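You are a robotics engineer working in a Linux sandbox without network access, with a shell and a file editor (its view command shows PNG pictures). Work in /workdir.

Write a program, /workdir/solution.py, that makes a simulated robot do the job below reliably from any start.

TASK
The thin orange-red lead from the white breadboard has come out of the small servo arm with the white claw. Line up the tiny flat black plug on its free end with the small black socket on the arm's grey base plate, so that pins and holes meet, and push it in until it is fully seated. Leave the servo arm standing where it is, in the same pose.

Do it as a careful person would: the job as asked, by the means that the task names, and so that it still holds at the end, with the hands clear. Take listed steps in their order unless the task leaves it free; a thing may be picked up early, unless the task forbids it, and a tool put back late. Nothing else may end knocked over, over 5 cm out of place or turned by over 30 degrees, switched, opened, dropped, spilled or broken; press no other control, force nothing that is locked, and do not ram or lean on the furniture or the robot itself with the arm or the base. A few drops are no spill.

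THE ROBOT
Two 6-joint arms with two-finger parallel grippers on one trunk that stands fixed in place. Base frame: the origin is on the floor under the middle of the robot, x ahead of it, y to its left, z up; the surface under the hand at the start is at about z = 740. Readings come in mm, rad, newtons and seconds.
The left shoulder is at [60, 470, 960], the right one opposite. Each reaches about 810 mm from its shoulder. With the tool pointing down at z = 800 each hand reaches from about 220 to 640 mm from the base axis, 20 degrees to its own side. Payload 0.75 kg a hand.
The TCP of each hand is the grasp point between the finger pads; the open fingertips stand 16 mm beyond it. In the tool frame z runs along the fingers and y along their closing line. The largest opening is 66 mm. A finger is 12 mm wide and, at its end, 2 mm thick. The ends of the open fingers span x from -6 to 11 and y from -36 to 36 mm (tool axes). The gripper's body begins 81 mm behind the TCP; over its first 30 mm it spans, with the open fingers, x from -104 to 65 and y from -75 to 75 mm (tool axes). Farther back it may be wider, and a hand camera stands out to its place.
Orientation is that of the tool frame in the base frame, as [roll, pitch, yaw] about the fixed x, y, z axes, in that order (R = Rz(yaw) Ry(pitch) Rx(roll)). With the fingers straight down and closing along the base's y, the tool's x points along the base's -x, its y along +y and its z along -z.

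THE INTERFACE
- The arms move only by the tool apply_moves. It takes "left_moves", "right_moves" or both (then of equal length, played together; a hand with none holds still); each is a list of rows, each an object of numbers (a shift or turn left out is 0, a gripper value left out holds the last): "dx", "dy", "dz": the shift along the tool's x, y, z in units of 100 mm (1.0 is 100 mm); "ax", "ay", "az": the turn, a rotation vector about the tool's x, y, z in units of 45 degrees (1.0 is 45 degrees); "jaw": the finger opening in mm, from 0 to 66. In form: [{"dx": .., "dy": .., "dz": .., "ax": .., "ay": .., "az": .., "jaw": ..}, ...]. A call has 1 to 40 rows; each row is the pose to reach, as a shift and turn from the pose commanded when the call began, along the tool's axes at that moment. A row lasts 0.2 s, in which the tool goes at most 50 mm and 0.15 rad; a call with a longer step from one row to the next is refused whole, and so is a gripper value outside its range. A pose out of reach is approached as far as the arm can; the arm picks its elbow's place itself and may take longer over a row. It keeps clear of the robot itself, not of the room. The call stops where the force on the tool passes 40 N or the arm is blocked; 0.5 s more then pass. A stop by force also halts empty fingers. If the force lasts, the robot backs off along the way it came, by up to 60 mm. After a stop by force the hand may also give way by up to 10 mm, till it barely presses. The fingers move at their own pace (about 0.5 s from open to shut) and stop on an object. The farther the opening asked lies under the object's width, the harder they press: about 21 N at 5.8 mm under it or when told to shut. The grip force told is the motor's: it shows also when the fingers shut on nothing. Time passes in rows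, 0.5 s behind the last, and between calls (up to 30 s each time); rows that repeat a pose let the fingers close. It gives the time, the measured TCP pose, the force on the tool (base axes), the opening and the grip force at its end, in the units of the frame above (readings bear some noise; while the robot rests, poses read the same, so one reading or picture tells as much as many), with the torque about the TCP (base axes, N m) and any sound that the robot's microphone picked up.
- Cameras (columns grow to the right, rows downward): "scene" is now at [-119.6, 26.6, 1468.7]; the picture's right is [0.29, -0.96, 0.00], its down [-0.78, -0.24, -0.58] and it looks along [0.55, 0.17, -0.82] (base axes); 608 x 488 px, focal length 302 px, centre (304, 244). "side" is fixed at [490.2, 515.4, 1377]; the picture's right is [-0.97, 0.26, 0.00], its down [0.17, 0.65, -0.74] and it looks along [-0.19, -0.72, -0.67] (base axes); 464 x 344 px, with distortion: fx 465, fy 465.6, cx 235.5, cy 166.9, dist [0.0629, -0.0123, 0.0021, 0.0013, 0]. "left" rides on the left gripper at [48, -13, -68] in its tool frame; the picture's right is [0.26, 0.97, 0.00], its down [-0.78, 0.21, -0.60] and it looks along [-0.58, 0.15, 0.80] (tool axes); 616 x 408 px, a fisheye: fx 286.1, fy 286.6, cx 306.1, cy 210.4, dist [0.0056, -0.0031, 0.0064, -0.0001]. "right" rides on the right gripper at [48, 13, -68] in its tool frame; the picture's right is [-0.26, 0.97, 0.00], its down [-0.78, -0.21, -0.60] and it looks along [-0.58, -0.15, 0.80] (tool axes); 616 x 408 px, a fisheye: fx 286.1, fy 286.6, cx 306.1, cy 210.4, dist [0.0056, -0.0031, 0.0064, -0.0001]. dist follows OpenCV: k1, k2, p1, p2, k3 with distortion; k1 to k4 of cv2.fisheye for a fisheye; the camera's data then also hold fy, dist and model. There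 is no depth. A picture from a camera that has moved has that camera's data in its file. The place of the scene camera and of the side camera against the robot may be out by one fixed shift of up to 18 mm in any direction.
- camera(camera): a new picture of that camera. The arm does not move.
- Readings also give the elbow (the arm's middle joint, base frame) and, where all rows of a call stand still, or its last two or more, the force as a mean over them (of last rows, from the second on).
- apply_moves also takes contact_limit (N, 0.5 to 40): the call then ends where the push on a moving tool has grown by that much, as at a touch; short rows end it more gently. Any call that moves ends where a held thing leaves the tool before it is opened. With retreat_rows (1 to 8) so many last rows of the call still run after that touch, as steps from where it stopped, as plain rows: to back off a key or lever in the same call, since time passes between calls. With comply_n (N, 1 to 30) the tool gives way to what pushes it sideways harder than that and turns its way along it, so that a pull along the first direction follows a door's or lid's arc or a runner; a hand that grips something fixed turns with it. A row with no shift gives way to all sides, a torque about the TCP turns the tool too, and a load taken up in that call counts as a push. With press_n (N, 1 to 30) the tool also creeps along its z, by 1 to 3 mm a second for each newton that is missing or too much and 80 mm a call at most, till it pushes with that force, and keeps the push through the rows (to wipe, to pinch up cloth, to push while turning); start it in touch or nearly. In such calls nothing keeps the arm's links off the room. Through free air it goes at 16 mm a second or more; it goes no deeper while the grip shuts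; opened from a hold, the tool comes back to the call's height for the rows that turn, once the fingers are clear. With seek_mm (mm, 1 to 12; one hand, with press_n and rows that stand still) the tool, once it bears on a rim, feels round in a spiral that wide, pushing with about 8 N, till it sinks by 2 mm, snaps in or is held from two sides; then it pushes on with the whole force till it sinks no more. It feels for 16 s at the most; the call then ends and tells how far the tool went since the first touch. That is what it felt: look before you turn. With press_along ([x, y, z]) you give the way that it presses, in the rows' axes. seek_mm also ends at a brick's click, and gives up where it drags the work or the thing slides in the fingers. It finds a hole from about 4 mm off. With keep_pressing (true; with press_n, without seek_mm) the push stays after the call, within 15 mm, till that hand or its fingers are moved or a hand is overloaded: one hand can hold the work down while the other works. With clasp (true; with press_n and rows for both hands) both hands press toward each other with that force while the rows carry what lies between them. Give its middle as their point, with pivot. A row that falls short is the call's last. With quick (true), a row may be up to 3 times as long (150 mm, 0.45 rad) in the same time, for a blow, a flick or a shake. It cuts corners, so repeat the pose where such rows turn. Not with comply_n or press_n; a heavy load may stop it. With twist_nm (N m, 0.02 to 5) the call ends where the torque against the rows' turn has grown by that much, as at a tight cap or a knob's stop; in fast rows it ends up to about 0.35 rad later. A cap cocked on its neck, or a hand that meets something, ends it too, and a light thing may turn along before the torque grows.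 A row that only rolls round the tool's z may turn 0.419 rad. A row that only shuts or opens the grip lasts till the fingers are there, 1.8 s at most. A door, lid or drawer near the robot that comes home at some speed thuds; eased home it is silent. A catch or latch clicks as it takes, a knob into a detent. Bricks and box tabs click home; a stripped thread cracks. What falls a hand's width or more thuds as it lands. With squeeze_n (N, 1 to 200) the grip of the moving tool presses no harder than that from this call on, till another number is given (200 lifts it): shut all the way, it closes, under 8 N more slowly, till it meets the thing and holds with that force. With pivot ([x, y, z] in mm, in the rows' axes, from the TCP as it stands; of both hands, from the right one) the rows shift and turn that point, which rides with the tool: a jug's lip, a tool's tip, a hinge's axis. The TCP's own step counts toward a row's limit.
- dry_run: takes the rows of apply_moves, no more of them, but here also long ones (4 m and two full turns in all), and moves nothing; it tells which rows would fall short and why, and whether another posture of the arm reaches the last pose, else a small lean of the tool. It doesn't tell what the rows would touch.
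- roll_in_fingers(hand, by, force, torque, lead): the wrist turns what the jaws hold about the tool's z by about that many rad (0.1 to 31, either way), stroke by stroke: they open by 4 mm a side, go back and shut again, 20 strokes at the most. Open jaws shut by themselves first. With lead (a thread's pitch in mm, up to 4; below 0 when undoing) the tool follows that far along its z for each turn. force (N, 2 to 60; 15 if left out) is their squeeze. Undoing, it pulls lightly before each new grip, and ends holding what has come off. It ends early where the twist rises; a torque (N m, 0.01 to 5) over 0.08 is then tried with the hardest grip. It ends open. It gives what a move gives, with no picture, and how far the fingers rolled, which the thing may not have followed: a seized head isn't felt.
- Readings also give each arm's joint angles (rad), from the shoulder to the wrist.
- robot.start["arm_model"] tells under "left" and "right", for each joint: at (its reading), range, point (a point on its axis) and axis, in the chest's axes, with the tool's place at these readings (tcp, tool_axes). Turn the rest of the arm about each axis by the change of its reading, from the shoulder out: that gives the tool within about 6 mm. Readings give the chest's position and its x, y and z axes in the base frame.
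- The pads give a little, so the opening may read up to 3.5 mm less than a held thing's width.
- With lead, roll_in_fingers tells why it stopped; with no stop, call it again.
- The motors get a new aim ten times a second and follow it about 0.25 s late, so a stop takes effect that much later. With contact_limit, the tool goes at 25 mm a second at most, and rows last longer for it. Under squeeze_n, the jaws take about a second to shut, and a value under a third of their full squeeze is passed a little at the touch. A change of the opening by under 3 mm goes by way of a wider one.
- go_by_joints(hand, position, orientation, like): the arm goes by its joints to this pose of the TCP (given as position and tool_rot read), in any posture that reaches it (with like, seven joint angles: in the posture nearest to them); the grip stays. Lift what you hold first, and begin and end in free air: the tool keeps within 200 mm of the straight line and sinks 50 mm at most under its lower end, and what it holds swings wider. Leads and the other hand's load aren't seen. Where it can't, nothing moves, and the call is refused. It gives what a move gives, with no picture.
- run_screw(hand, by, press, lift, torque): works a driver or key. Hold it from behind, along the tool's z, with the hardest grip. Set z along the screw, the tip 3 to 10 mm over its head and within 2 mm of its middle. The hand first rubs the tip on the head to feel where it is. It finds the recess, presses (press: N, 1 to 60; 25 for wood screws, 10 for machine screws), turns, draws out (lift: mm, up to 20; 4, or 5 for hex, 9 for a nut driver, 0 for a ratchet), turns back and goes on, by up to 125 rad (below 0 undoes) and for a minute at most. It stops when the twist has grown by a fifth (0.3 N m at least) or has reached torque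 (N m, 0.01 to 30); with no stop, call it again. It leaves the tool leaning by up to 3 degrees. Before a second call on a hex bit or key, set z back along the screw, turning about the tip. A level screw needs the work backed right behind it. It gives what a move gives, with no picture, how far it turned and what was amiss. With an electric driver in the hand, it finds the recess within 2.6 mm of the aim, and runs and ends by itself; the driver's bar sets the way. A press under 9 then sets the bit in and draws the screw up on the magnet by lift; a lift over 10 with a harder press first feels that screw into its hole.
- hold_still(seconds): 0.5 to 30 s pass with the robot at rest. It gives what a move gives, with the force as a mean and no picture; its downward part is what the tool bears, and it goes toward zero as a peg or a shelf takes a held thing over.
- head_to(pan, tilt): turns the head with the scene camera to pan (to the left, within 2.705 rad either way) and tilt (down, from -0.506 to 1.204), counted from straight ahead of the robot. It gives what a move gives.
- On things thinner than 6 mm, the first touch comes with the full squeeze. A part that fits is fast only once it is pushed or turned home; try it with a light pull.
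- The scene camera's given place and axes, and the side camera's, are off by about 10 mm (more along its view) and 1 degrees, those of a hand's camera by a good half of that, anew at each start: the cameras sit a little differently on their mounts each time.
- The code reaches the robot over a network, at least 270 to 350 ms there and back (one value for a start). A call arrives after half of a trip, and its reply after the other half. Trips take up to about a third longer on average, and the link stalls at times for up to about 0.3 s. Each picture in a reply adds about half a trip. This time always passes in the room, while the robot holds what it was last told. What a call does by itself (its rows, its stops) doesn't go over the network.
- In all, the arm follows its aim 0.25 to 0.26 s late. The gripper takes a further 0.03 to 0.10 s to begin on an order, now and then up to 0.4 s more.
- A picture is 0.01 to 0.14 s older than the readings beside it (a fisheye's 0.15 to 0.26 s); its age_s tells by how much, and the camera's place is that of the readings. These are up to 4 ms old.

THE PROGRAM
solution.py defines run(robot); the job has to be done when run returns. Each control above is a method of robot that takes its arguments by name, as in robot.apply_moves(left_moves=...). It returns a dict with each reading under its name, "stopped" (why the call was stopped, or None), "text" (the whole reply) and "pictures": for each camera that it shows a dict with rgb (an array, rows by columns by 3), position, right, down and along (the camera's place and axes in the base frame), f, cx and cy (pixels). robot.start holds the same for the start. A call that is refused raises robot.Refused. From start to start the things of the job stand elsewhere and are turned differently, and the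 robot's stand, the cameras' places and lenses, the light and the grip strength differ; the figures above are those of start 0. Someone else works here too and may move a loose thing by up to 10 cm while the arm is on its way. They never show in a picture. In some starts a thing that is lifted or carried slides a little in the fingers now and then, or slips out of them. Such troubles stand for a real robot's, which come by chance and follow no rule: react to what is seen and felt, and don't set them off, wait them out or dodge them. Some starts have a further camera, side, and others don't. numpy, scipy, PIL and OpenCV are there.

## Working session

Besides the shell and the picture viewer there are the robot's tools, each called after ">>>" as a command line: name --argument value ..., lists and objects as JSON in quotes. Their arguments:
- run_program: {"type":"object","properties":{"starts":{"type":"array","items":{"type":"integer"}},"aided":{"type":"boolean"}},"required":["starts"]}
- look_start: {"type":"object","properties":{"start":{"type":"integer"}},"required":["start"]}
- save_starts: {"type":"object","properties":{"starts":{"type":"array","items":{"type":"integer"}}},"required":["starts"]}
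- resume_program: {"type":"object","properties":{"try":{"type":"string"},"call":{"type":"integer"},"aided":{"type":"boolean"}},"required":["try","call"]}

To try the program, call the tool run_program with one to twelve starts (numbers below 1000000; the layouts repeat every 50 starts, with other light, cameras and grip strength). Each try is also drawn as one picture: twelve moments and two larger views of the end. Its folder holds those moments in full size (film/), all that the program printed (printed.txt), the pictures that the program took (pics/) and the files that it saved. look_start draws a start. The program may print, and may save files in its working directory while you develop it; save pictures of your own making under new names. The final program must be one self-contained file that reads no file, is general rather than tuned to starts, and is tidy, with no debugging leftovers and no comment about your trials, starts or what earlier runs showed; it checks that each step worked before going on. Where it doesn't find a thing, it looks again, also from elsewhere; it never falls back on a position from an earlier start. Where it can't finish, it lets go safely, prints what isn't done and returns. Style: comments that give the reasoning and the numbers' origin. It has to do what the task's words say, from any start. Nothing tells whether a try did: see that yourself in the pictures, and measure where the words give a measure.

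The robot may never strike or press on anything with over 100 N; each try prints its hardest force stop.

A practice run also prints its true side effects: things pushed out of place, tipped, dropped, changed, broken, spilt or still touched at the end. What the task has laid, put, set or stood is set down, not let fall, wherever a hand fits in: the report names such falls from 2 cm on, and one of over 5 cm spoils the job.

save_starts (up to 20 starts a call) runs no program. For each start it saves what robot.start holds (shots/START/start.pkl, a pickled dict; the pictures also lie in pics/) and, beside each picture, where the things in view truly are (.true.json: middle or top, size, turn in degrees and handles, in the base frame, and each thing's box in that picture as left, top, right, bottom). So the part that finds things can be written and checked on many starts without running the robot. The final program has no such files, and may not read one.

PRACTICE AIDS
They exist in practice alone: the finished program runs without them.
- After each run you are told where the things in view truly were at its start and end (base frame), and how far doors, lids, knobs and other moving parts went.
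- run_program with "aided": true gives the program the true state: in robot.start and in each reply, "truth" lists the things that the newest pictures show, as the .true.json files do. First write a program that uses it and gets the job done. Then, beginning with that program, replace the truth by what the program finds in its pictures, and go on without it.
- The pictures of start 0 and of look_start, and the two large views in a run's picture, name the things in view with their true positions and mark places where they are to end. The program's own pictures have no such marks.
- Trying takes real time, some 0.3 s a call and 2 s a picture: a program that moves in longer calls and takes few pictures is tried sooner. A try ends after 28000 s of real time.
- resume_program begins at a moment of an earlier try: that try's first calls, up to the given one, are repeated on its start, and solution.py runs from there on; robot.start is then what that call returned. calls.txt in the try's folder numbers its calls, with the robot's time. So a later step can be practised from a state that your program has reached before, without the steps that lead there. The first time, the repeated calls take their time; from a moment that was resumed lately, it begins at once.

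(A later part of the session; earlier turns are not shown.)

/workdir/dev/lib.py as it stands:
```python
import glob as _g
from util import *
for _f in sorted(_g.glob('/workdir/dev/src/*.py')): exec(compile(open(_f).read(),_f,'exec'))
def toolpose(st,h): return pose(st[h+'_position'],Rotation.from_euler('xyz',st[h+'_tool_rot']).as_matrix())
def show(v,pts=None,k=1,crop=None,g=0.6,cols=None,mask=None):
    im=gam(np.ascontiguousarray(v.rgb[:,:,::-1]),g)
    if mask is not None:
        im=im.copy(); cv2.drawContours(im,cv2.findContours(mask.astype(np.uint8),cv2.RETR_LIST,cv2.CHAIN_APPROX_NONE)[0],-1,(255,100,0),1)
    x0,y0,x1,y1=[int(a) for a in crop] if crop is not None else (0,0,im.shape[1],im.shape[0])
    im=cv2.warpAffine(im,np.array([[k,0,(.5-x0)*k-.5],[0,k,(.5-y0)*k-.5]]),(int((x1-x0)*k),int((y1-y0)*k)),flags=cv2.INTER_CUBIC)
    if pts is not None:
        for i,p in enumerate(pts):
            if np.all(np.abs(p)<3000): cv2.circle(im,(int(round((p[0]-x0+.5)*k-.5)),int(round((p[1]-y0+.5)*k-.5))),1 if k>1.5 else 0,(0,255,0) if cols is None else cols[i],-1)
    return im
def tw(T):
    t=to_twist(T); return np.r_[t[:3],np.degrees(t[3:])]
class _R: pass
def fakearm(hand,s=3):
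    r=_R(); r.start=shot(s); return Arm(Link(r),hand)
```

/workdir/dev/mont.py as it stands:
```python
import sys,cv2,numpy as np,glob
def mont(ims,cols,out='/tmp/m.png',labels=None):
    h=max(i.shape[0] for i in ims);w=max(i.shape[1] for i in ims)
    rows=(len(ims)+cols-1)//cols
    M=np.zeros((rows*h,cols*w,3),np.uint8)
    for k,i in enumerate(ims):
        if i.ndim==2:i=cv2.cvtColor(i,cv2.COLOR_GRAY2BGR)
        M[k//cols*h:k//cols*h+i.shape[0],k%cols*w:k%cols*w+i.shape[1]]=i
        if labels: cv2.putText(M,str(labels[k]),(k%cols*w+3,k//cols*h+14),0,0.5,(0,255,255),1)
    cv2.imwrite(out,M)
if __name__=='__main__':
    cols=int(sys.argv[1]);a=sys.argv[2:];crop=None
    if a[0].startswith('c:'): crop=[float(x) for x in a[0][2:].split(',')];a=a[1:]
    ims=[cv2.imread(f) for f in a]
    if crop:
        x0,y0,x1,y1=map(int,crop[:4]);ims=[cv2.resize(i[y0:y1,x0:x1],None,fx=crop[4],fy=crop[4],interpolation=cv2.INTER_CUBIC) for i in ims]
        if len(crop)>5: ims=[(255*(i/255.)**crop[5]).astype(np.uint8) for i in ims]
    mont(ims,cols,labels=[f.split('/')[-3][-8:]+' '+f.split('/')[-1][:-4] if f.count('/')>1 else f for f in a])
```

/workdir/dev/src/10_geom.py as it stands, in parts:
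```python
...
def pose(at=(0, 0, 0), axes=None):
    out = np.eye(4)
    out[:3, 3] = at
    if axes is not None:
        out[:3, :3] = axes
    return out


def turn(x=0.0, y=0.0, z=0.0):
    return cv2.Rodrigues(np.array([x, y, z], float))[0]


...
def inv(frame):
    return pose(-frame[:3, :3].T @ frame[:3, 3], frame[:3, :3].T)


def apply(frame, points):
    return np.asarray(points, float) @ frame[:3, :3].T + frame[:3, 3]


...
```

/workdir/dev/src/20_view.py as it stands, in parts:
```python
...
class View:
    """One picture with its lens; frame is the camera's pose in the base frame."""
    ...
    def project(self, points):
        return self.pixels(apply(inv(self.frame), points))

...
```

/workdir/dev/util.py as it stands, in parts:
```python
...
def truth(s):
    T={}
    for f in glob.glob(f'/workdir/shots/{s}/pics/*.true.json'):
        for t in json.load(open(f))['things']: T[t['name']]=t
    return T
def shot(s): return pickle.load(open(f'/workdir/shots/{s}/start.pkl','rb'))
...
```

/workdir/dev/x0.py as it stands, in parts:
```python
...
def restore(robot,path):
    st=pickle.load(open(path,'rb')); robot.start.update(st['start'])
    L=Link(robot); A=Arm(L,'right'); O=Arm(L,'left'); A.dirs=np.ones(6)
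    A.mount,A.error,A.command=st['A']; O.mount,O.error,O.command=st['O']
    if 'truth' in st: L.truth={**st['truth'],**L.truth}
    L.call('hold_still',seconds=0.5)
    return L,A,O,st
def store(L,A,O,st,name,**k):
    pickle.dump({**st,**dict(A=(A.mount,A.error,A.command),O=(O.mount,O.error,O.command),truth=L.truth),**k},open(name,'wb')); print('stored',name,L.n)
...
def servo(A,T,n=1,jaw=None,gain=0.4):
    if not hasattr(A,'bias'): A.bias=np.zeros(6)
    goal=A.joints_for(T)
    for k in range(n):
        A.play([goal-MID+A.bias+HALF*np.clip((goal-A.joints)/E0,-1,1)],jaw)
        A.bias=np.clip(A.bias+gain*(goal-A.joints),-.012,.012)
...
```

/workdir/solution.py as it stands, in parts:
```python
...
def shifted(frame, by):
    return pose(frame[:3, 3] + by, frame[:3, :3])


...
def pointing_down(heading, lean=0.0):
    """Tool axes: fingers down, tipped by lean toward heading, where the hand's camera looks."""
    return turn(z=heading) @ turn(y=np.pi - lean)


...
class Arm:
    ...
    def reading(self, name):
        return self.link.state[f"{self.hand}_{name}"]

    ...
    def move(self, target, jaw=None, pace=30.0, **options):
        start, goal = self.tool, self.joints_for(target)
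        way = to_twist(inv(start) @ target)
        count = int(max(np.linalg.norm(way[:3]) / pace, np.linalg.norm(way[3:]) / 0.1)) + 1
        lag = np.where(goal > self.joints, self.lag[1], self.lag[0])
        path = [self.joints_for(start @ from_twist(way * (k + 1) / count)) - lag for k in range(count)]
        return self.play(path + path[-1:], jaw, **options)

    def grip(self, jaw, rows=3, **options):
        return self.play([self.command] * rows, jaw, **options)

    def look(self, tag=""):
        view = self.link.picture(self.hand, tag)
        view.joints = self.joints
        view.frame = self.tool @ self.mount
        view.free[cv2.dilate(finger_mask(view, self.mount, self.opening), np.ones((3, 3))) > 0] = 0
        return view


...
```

View /tmp/m.png

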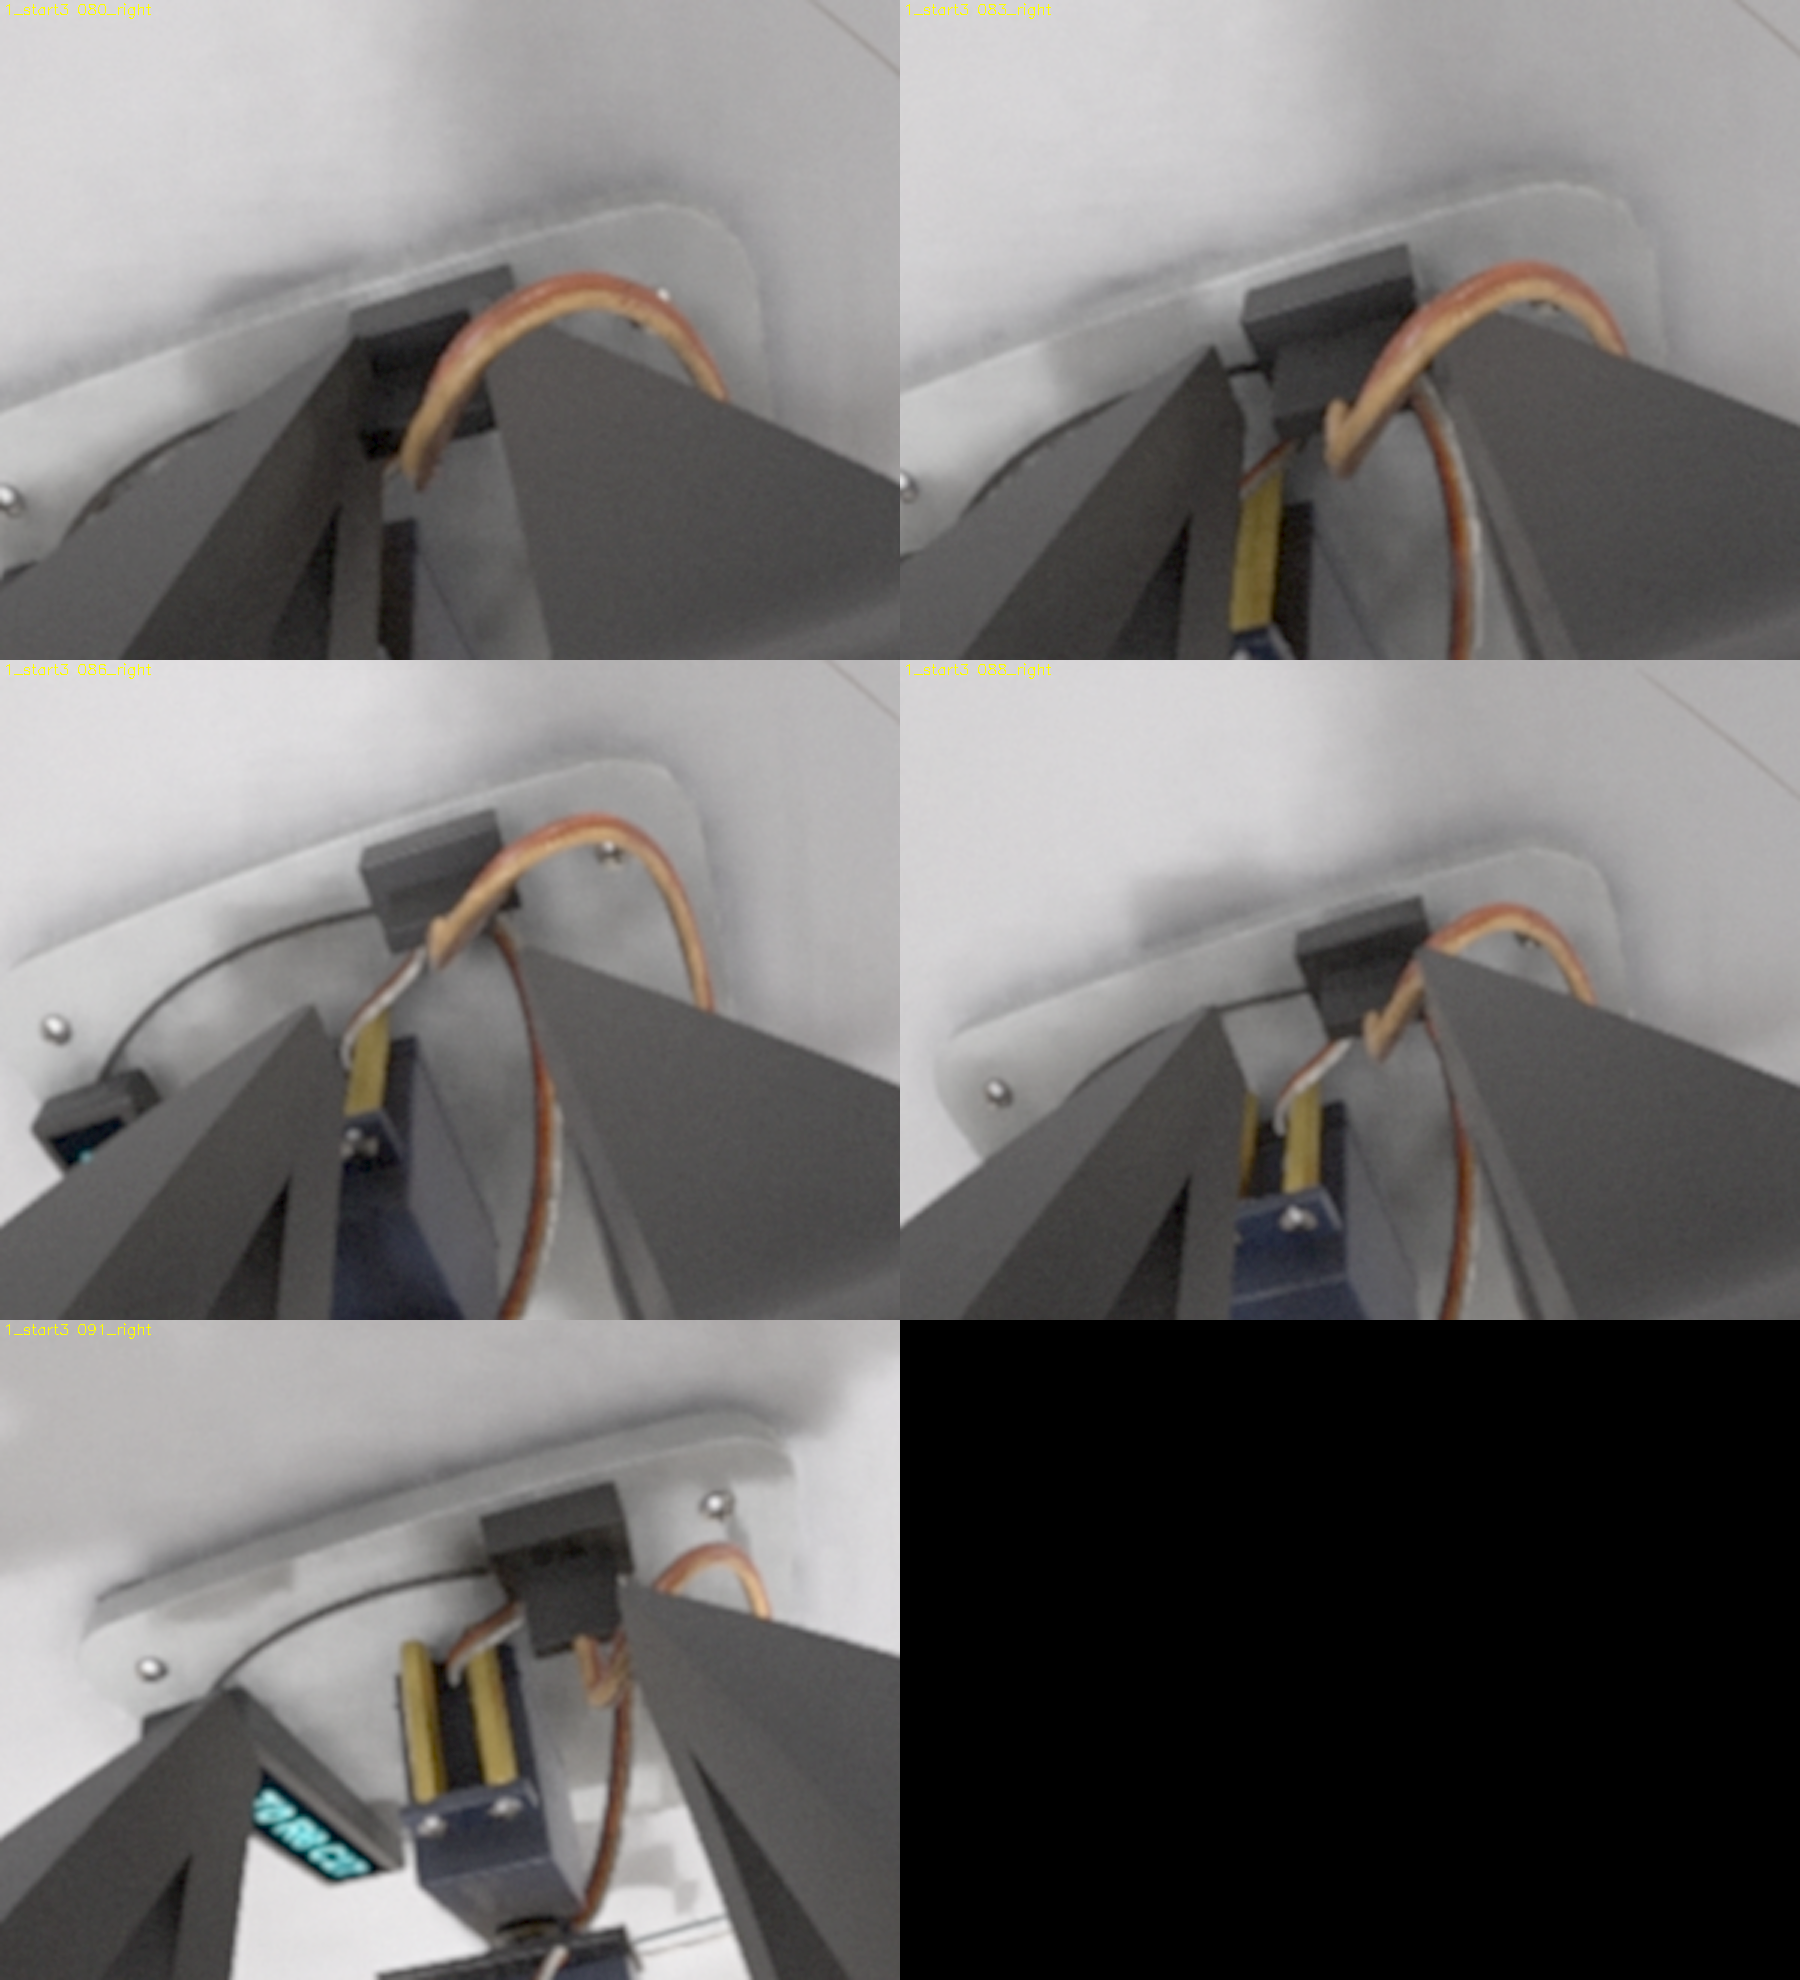

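```bash
cd /workdir/dev; python3 - <<'E'
from lib import *
np.set_printoptions(precision=0)
names=set()
for s in range(20):
    T=truth(s); names|=set(T)
    r=T.get('servo claw rig'); p=T.get('servo lead rig plug'); k=T.get('knob board'); l=T.get('servo lead')
    if not r: print(s,'no rig'); continue
    rig=pose(r['centre'][:2]+[740],turn(z=np.radians(r['yaw']))); so=apply(rig,[-52,21,16])
    b=[T[n] for n in T if 'bread' in n or 'board plug' in n]
    e=np.array(k['centre'][:2])+[128,71] if k else np.zeros(2)
    print(s,'rig',r['centre'][:2],r['yaw'],'sock',so[:2],'plug',p and (p['centre'][:2],p['yaw'],p['tilt']),'knob',k and (k['centre'][:2],k['yaw']),'d_sock %.0f'%np.linalg.norm(so[:2]-e),'d_plug %.0f'%np.linalg.norm(p['centre'][:2]-e) if p else '','exit in rig',apply(inv(rig),np.r_[e,0])[:2],[(x['name'],x['centre']) for x in b])
print(names)
E
```

```text
0 rig [414.0, -9.0] -151.0 sock [470.  -2.] plug ([517.0, 95.0], 15.0, 1) knob ([572.0, 237.0], -52.0) d_sock 386 d_plug 281 exit in rig [-404. -139.] []
1 rig [406.0, -114.0] -22.0 sock [366. -75.] plug ([390.0, 66.0], -50.0, 0) knob ([572.0, 237.0], -52.0) d_sock 508 d_plug 393 exit in rig [115. 501.] []
2 rig [391.0, -72.0] -109.0 sock [428. -30.] plug ([413.0, 40.0], -84.0, 0) knob ([572.0, 187.0], -52.0) d_sock 396 d_plug 360 exit in rig [-413.  185.] []
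3 rig [468.0, -194.0] 42.0 sock [ 415. -213.] plug ([422.0, -70.0], 41.0, 2) knob ([572.0, 187.0], -52.0) d_sock 551 d_plug 430 exit in rig [475. 181.] []
4 rig [445.0, -194.0] -107.0 sock [ 480. -150.] plug ([376.0, 93.0], 7.0, 3) knob ([572.0, 187.0], -52.0) d_sock 464 d_plug 364 exit in rig [-507.  112.] []
5 rig [359.0, -158.0] 98.0 sock [ 345. -212.] plug ([381.0, 77.0], 31.0, 2) knob ([522.0, 237.0], -52.0) d_sock 603 d_plug 355 exit in rig [ 421. -353.] []
6 rig [475.0, -115.0] -103.0 sock [507. -69.] plug ([341.0, 33.0], 133.0, 0) knob ([572.0, 187.0], -52.0) d_sock 380 d_plug 424 exit in rig [-414.  135.] []
7 rig [433.0, 1.0] 112.0 sock [433. -55.] plug ([501.0, 182.0], -157.0, 0) knob ([572.0, 287.0], -52.0) d_sock 492 d_plug 266 exit in rig [ 231. -381.] []
8 rig [448.0, -88.0] -63.0 sock [443. -32.] plug ([435.0, 144.0], 71.0, 0) knob ([572.0, 237.0], -52.0) d_sock 426 d_plug 312 exit in rig [-238.  404.] []
9 rig [523.0, -168.0] -73.0 sock [ 528. -112.] plug ([397.0, -14.0], -20.0, 1) knob ([622.0, 187.0], -52.0) d_sock 432 d_plug 446 exit in rig [-341.  342.] []
10 rig [441.0, -59.0] -17.0 sock [397. -24.] plug ([408.0, 172.0], 26.0, 1) knob ([572.0, 237.0], -52.0) d_sock 449 d_plug 322 exit in rig [140. 427.] []
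11 rig [465.0, -59.0] 40.0 sock [412. -76.] plug ([419.0, 208.0], 49.0, 0) knob ([572.0, 237.0], -52.0) d_sock 480 d_plug 298 exit in rig [416. 130.] []
12 rig [369.0, -105.0] 75.0 sock [ 335. -150.] plug ([411.0, 97.0], -97.0, 0) knob ([522.0, 237.0], -52.0) d_sock 556 d_plug 319 exit in rig [ 472. -165.] []
13 rig [459.0, -60.0] -50.0 sock [442.  -7.] plug ([334.0, -57.0], 102.0, 8) knob ([572.0, 187.0], -52.0) d_sock 370 d_plug 483 exit in rig [-89. 389.] []
14 rig [396.0, -113.0] -87.0 sock [414. -60.] plug ([416.0, 80.0], -91.0, 0) knob ([572.0, 237.0], -52.0) d_sock 466 d_plug 364 exit in rig [-405.  326.] []
15 rig [473.0, -77.0] -105.0 sock [507. -32.] plug ([320.0, 96.0], -55.0, 34) knob ([572.0, 287.0], -52.0) d_sock 435 d_plug 462 exit in rig [-479.  107.] []
16 rig [386.0, -99.0] 29.0 sock [ 330. -106.] plug ([416.0, 111.0], -100.0, 1) knob ([572.0, 187.0], -52.0) d_sock 519 d_plug 320 exit in rig [448. 160.] []
17 rig [447.0, -98.0] -148.0 sock [502. -88.] plug ([347.0, -22.0], -37.0, 21) knob ([572.0, 187.0], -52.0) d_sock 399 d_plug 451 exit in rig [-403. -168.] []
18 rig [484.0, -141.0] -49.0 sock [466. -88.] plug None knob None d_sock 474  exit in rig [-424. -273.] []
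19 rig [405.0, -70.0] -175.0 sock [459. -86.] plug ([457.0, 115.0], 85.0, 0) knob ([572.0, 237.0], -52.0) d_sock 462 d_plug 310 exit in rig [-327. -351.] []
{'servo lead rig plug', 'claw turntable', 'claw knob', 'claw wrist', 'pan wire', 'roll wire', 'servo claw rig', 'claw thumb', 'knob board', 'claw boom', 'pan knob', 'tilt knob', 'weight disc', 'claw wire', 'roll knob', 'claw finger', 'tilt wire', 'servo lead', 'crocodile clip'}
```

```bash
cd /workdir/dev; cat > x3.py <<'E'
def run(robot):
    L,A,O,st=restore(robot,'/workdir/runs/005_start3/state.pkl'); plug=st['plug']; rig=pose([468,-194,740],turn(z=np.radians(41.7)))
    def tr():
        O.look('bb'); print({n:(t['centre'],t.get('yaw'),t.get('tilt')) for n,t in L.truth.items() if n in('knob board','weight disc','servo lead rig plug','servo lead') or 'bread' in n},A.reading('ft_force'))
    try:
        O.move(pose([480,330,880],pointing_down(-0.5,0.5)),jaw=66); tr(); print(list(L.truth))
        O.move(pose([440,170,860],pointing_down(-0.1,0.5)),jaw=66); tr()
        G=pose([0,0,-3],pointing_down(0,0))@pose([-4.6,0,-16])
        A.move(plug@G,pace=5); servo(A,plug@G,2)
        A.grip(0,5); H=inv(A.tool)@plug; H[1,3]=0
        A.move(shifted(plug@G,[0,0,25]),pace=10); tr()
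        for k in np.linspace(0,1,5)[1:]:
            A.move(rig@pose(np.array([49,123,31])*(1-k)+k*np.array([-52,21,31]))@inv(H),pace=5); tr()
        store(L,A,O,st,'state.pkl',H=H)
    finally: pickle.dump(L.log,open('log.pkl','wb'))
E
cat src/*.py x0.py x3.py > ../solution.py
```

```text
(no output)
```

>>> resume_program --try "005_start3" --call 27 --aided true

```text
start 3: the program ran to its end; ended at 70 s after 19 calls; force stops 0; side effects: rig plug is still touched; claw tilt is still touched; servo lead is still touched; picture: runs/012_start3/film.png
truly, at the start (base frame, mm): servo lead rig plug middle [422.0, -70.0, 746.0], turned 41.0 degrees; servo claw rig middle [468.0, -194.0, 765.0], turned 42.0 degrees; claw turntable middle [470.0, -197.0, 815.0], turned to -0.0 degrees (shut -75.0, open 75.0); claw boom middle [509.0, -170.0, 826.0], turned to -0.0 degrees (shut -25.0, open 50.0); claw wrist middle [547.0, -132.0, 815.0], turned to 0.0 degrees (shut -75.0, open 75.0); claw thumb middle [559.0, -87.0, 828.0], turned to 17.5 degrees (shut 0.0, open 35.0); claw finger middle [585.0, -117.0, 828.0], turned to 17.5 degrees (shut 0.0, open 35.0); servo lead middle [543.0, 103.0, 766.0]; pan knob middle [524.0, 219.0, 769.0], turned to 0.0 degrees (shut -150.0, open 150.0); roll knob middle [544.0, 194.0, 769.0], turned to -0.0 degrees (shut -150.0, open 150.0); tilt knob middle [563.0, 169.0, 769.0], turned to -50.0 degrees (shut -150.0, open 150.0); claw knob middle [583.0, 144.0, 769.0], turned to 0.0 degrees (shut -150.0, open 150.0); knob board middle [572.0, 187.0, 760.0], turned -52.0 degrees
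truly, at the end (base frame, mm): servo lead rig plug middle [416.0, -211.0, 777.0], turned 43.0 degrees; servo claw rig middle [482.0, -209.0, 765.0], turned 58.0 degrees; claw turntable middle [486.0, -209.0, 815.0], turned to 40.4 degrees (shut -75.0, open 75.0); claw boom middle [485.0, -162.0, 827.0], turned to 1.2 degrees (shut -25.0, open 50.0); roll knob middle [517.0, 184.0, 769.0], turned to -0.0 degrees (shut -150.0, open 150.0); claw wrist middle [474.0, -109.0, 817.0], turned to 0.0 degrees (shut -75.0, open 75.0); pan knob middle [509.0, 215.0, 769.0], turned to -0.0 degrees (shut -150.0, open 150.0); tilt knob middle [525.0, 153.0, 769.0], turned to -50.0 degrees (shut -150.0, open 150.0); knob board middle [541.0, 166.0, 760.0], turned -75.0 degrees; claw knob middle [533.0, 123.0, 769.0], turned to 0.0 degrees (shut -150.0, open 150.0); claw thumb middle [443.0, -75.0, 831.0], turned to 17.5 degrees (shut 0.0, open 35.0); claw finger middle [482.0, -69.0, 831.0], turned to 17.5 degrees (shut 0.0, open 35.0); crocodile clip middle [595.0, 223.0, 804.0], turned -164.0 degrees; claw wire middle [603.0, 201.0, 800.0]; roll wire middle [599.0, 226.0, 795.0]; pan wire middle [601.0, 224.0, 795.0]
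truly, parts that move: claw turntable turns from -75 (shut) to 75 (open) degrees: -0 at the start, -0 to 40.4 on the way, 40.4 at the end; claw boom turns from -25 (shut) to 50 (open) degrees: -0 at the start, -0 to 2.3 on the way, 1.2 at the end; claw wrist turns from -75 (shut) to 75 (open) degrees: 0 at the start, 0 to 0 on the way, 0 at the end; claw thumb turns from 0 (shut) to 35 (open) degrees: 17.5 at the start, 17.5 to 17.5 on the way, 17.5 at the end; claw finger turns from 0 (shut) to 35 (open) degrees: 17.5 at the start, 17.5 to 17.5 on the way, 17.5 at the end; pan knob turns from -150 (shut) to 150 (open) degrees: 0 at the start, 0 to 0 on the way, -0 at the end; roll knob turns from -150 (shut) to 150 (open) degrees: -0 at the start, -0 to -0 on the way, -0 at the end; tilt knob turns from -150 (shut) to 150 (open) degrees: -50 at the start, -50 to -50 on the way, -50 at the end
{'servo lead rig plug': ([422.0, -70.0, 746.0], 41.0, 2), 'servo lead': ([543.0, 103.0, 766.0], None, None), 'knob board': ([572.0, 187.0, 760.0], -52.0, 0), 'weight disc': ([648.0, 263.0, 768.0], -102.0, 0)} [-10.4, -12.8, 3.9]
['servo lead rig plug', 'servo claw rig', 'claw boom', 'claw turntable', 'claw wrist', 'claw thumb', 'claw finger', 'servo lead', 'knob board', 'crocodile clip', 'roll wire', 'pan wire', 'claw wire', 'green test lead', 'tilt wire', 'timer chip', 'weight disc', 'pan knob', 'roll knob']
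{'servo lead rig plug': ([422.0, -70.0, 746.0], 41.0, 2), 'servo lead': ([543.0, 103.0, 766.0], None, None), 'knob board': ([572.0, 187.0, 760.0], -52.0, 0), 'weight disc': ([648.0, 263.0, 768.0], -102.0, 0)} [-9.2, -9.6, 3.8]
{'servo lead rig plug': ([422.0, -69.0, 770.0], 42.0, 5), 'servo lead': ([543.0, 101.0, 772.0], None, None), 'knob board': ([572.0, 187.0, 760.0], -52.0, 0), 'weight disc': ([648.0, 263.0, 768.0], -102.0, 0)} [6.4, 5.8, -8.3]
{'servo lead rig plug': ([422.0, -104.0, 769.0], 43.0, 3), 'servo lead': ([549.0, 77.0, 786.0], None, None), 'knob board': ([572.0, 187.0, 760.0], -52.0, 0), 'weight disc': ([648.0, 263.0, 768.0], -102.0, 0)} [12.3, 12.1, -8.6]
{'servo lead rig plug': ([419.0, -141.0, 771.0], 43.0, 3), 'servo lead': ([545.0, 47.0, 799.0], None, None), 'knob board': ([570.0, 185.0, 760.0], -54.0, 0), 'weight disc': ([648.0, 263.0, 768.0], -102.0, 0)} [14.7, 15.7, -6.3]
{'servo lead rig plug': ([413.0, -169.0, 775.0], 44.0, 4), 'servo lead': ([545.0, 47.0, 799.0], None, None), 'knob board': ([552.0, 175.0, 760.0], -65.0, 0), 'weight disc': ([648.0, 263.0, 768.0], -102.0, 0)} [12.9, 18.4, -5.2]
{'servo lead rig plug': ([412.0, -206.0, 778.0], 44.0, 4), 'servo lead': ([545.0, 47.0, 799.0], None, None), 'knob board': ([541.0, 166.0, 760.0], -75.0, 0), 'weight disc': ([648.0, 263.0, 768.0], -102.0, 0)} [5.2, 11.4, -1.0]
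stored state.pkl 19
```

```bash
cd /workdir; python3 dev/mont.py 2 c:0,0,616,300,1.55,0.8 $(ls runs/012_start3/pics/*left.png | tail -7)
```

```text
(no output)
```

View /tmp/m.png

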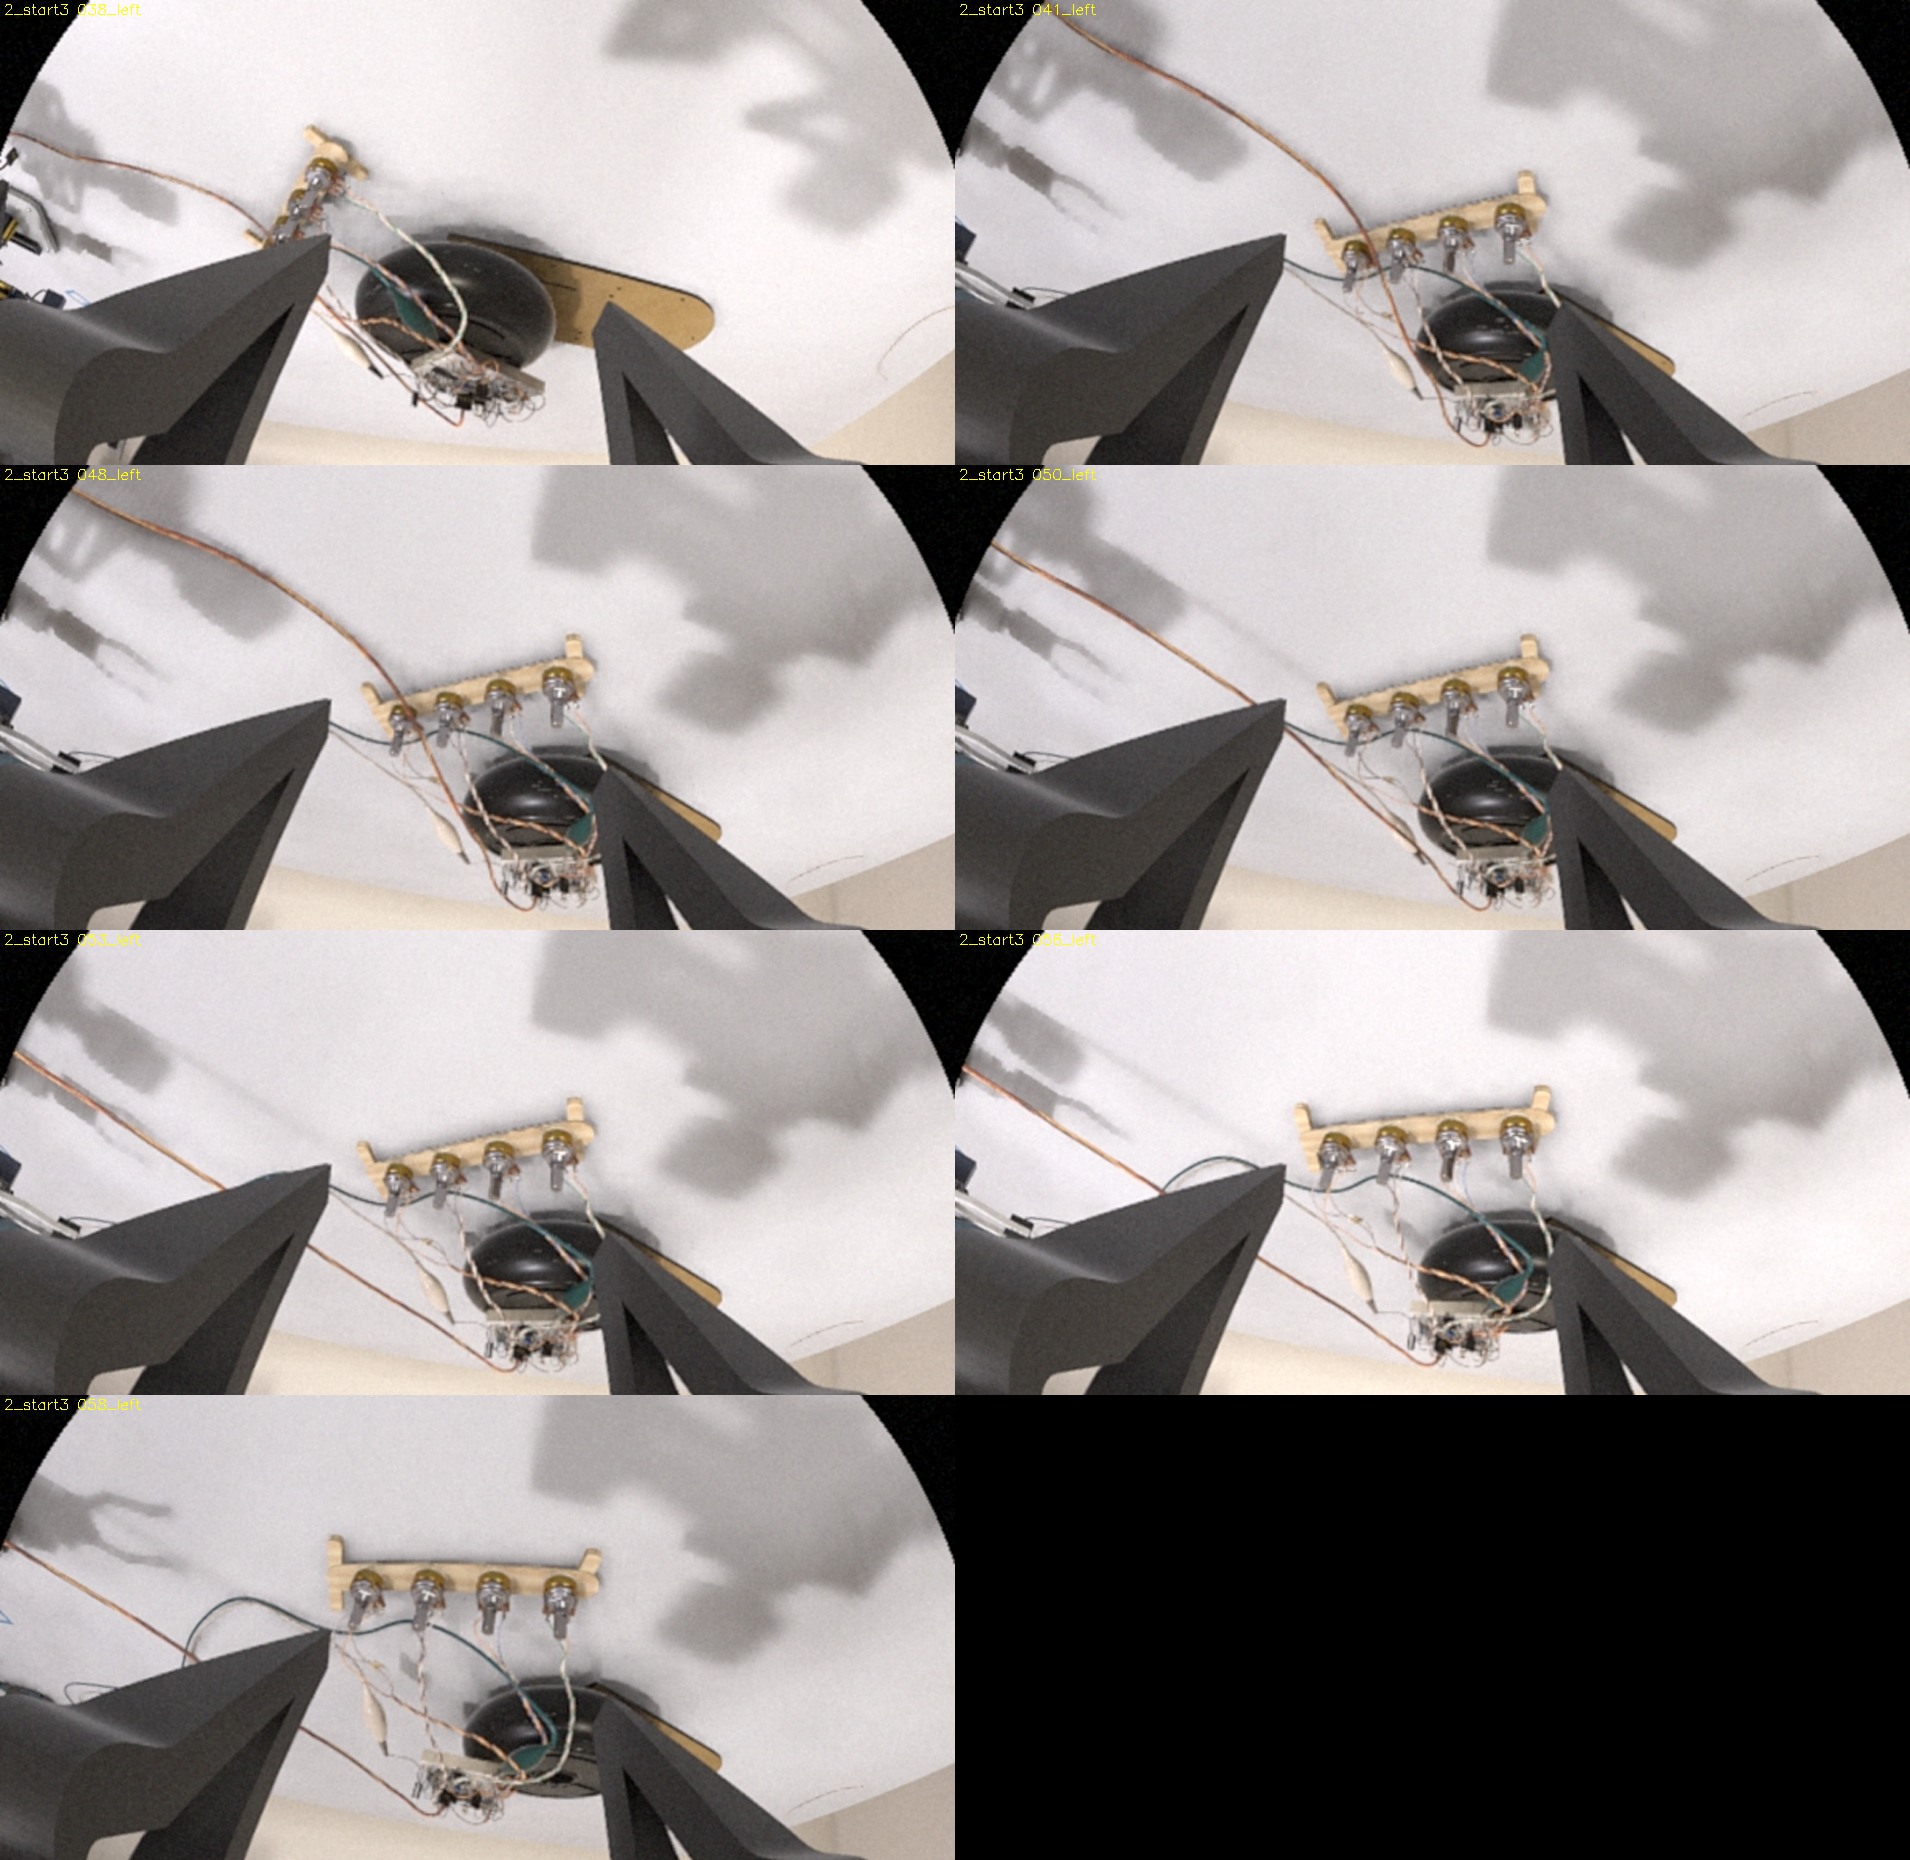

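```bash
cd /workdir/dev; cat > top.py <<'E'
from lib import *
def topdown(v,z=743,x=(250,780),y=(-300,420),k=0.85):
    X,Y=np.meshgrid(np.arange(x[1],x[0],-1/k),np.arange(y[1],y[0],-1/k),indexing='ij')
    p=v.project(np.stack([X,Y,X*0+z],-1)).astype(np.float32)
    return cv2.remap(np.ascontiguousarray(v.rgb[:,:,::-1]).astype(np.uint8),p[...,0],p[...,1],cv2.INTER_CUBIC)
if __name__=='__main__':
    S=[int(a) for a in sys.argv[2:]]
    mont([topdown(View(shot(s)['pictures'][sys.argv[1]])) for s in S],3,labels=S)
E
python3 top.py left 0 1 3 5 7 11 12 13 15 16 17 8
```

```text
(no output)
```

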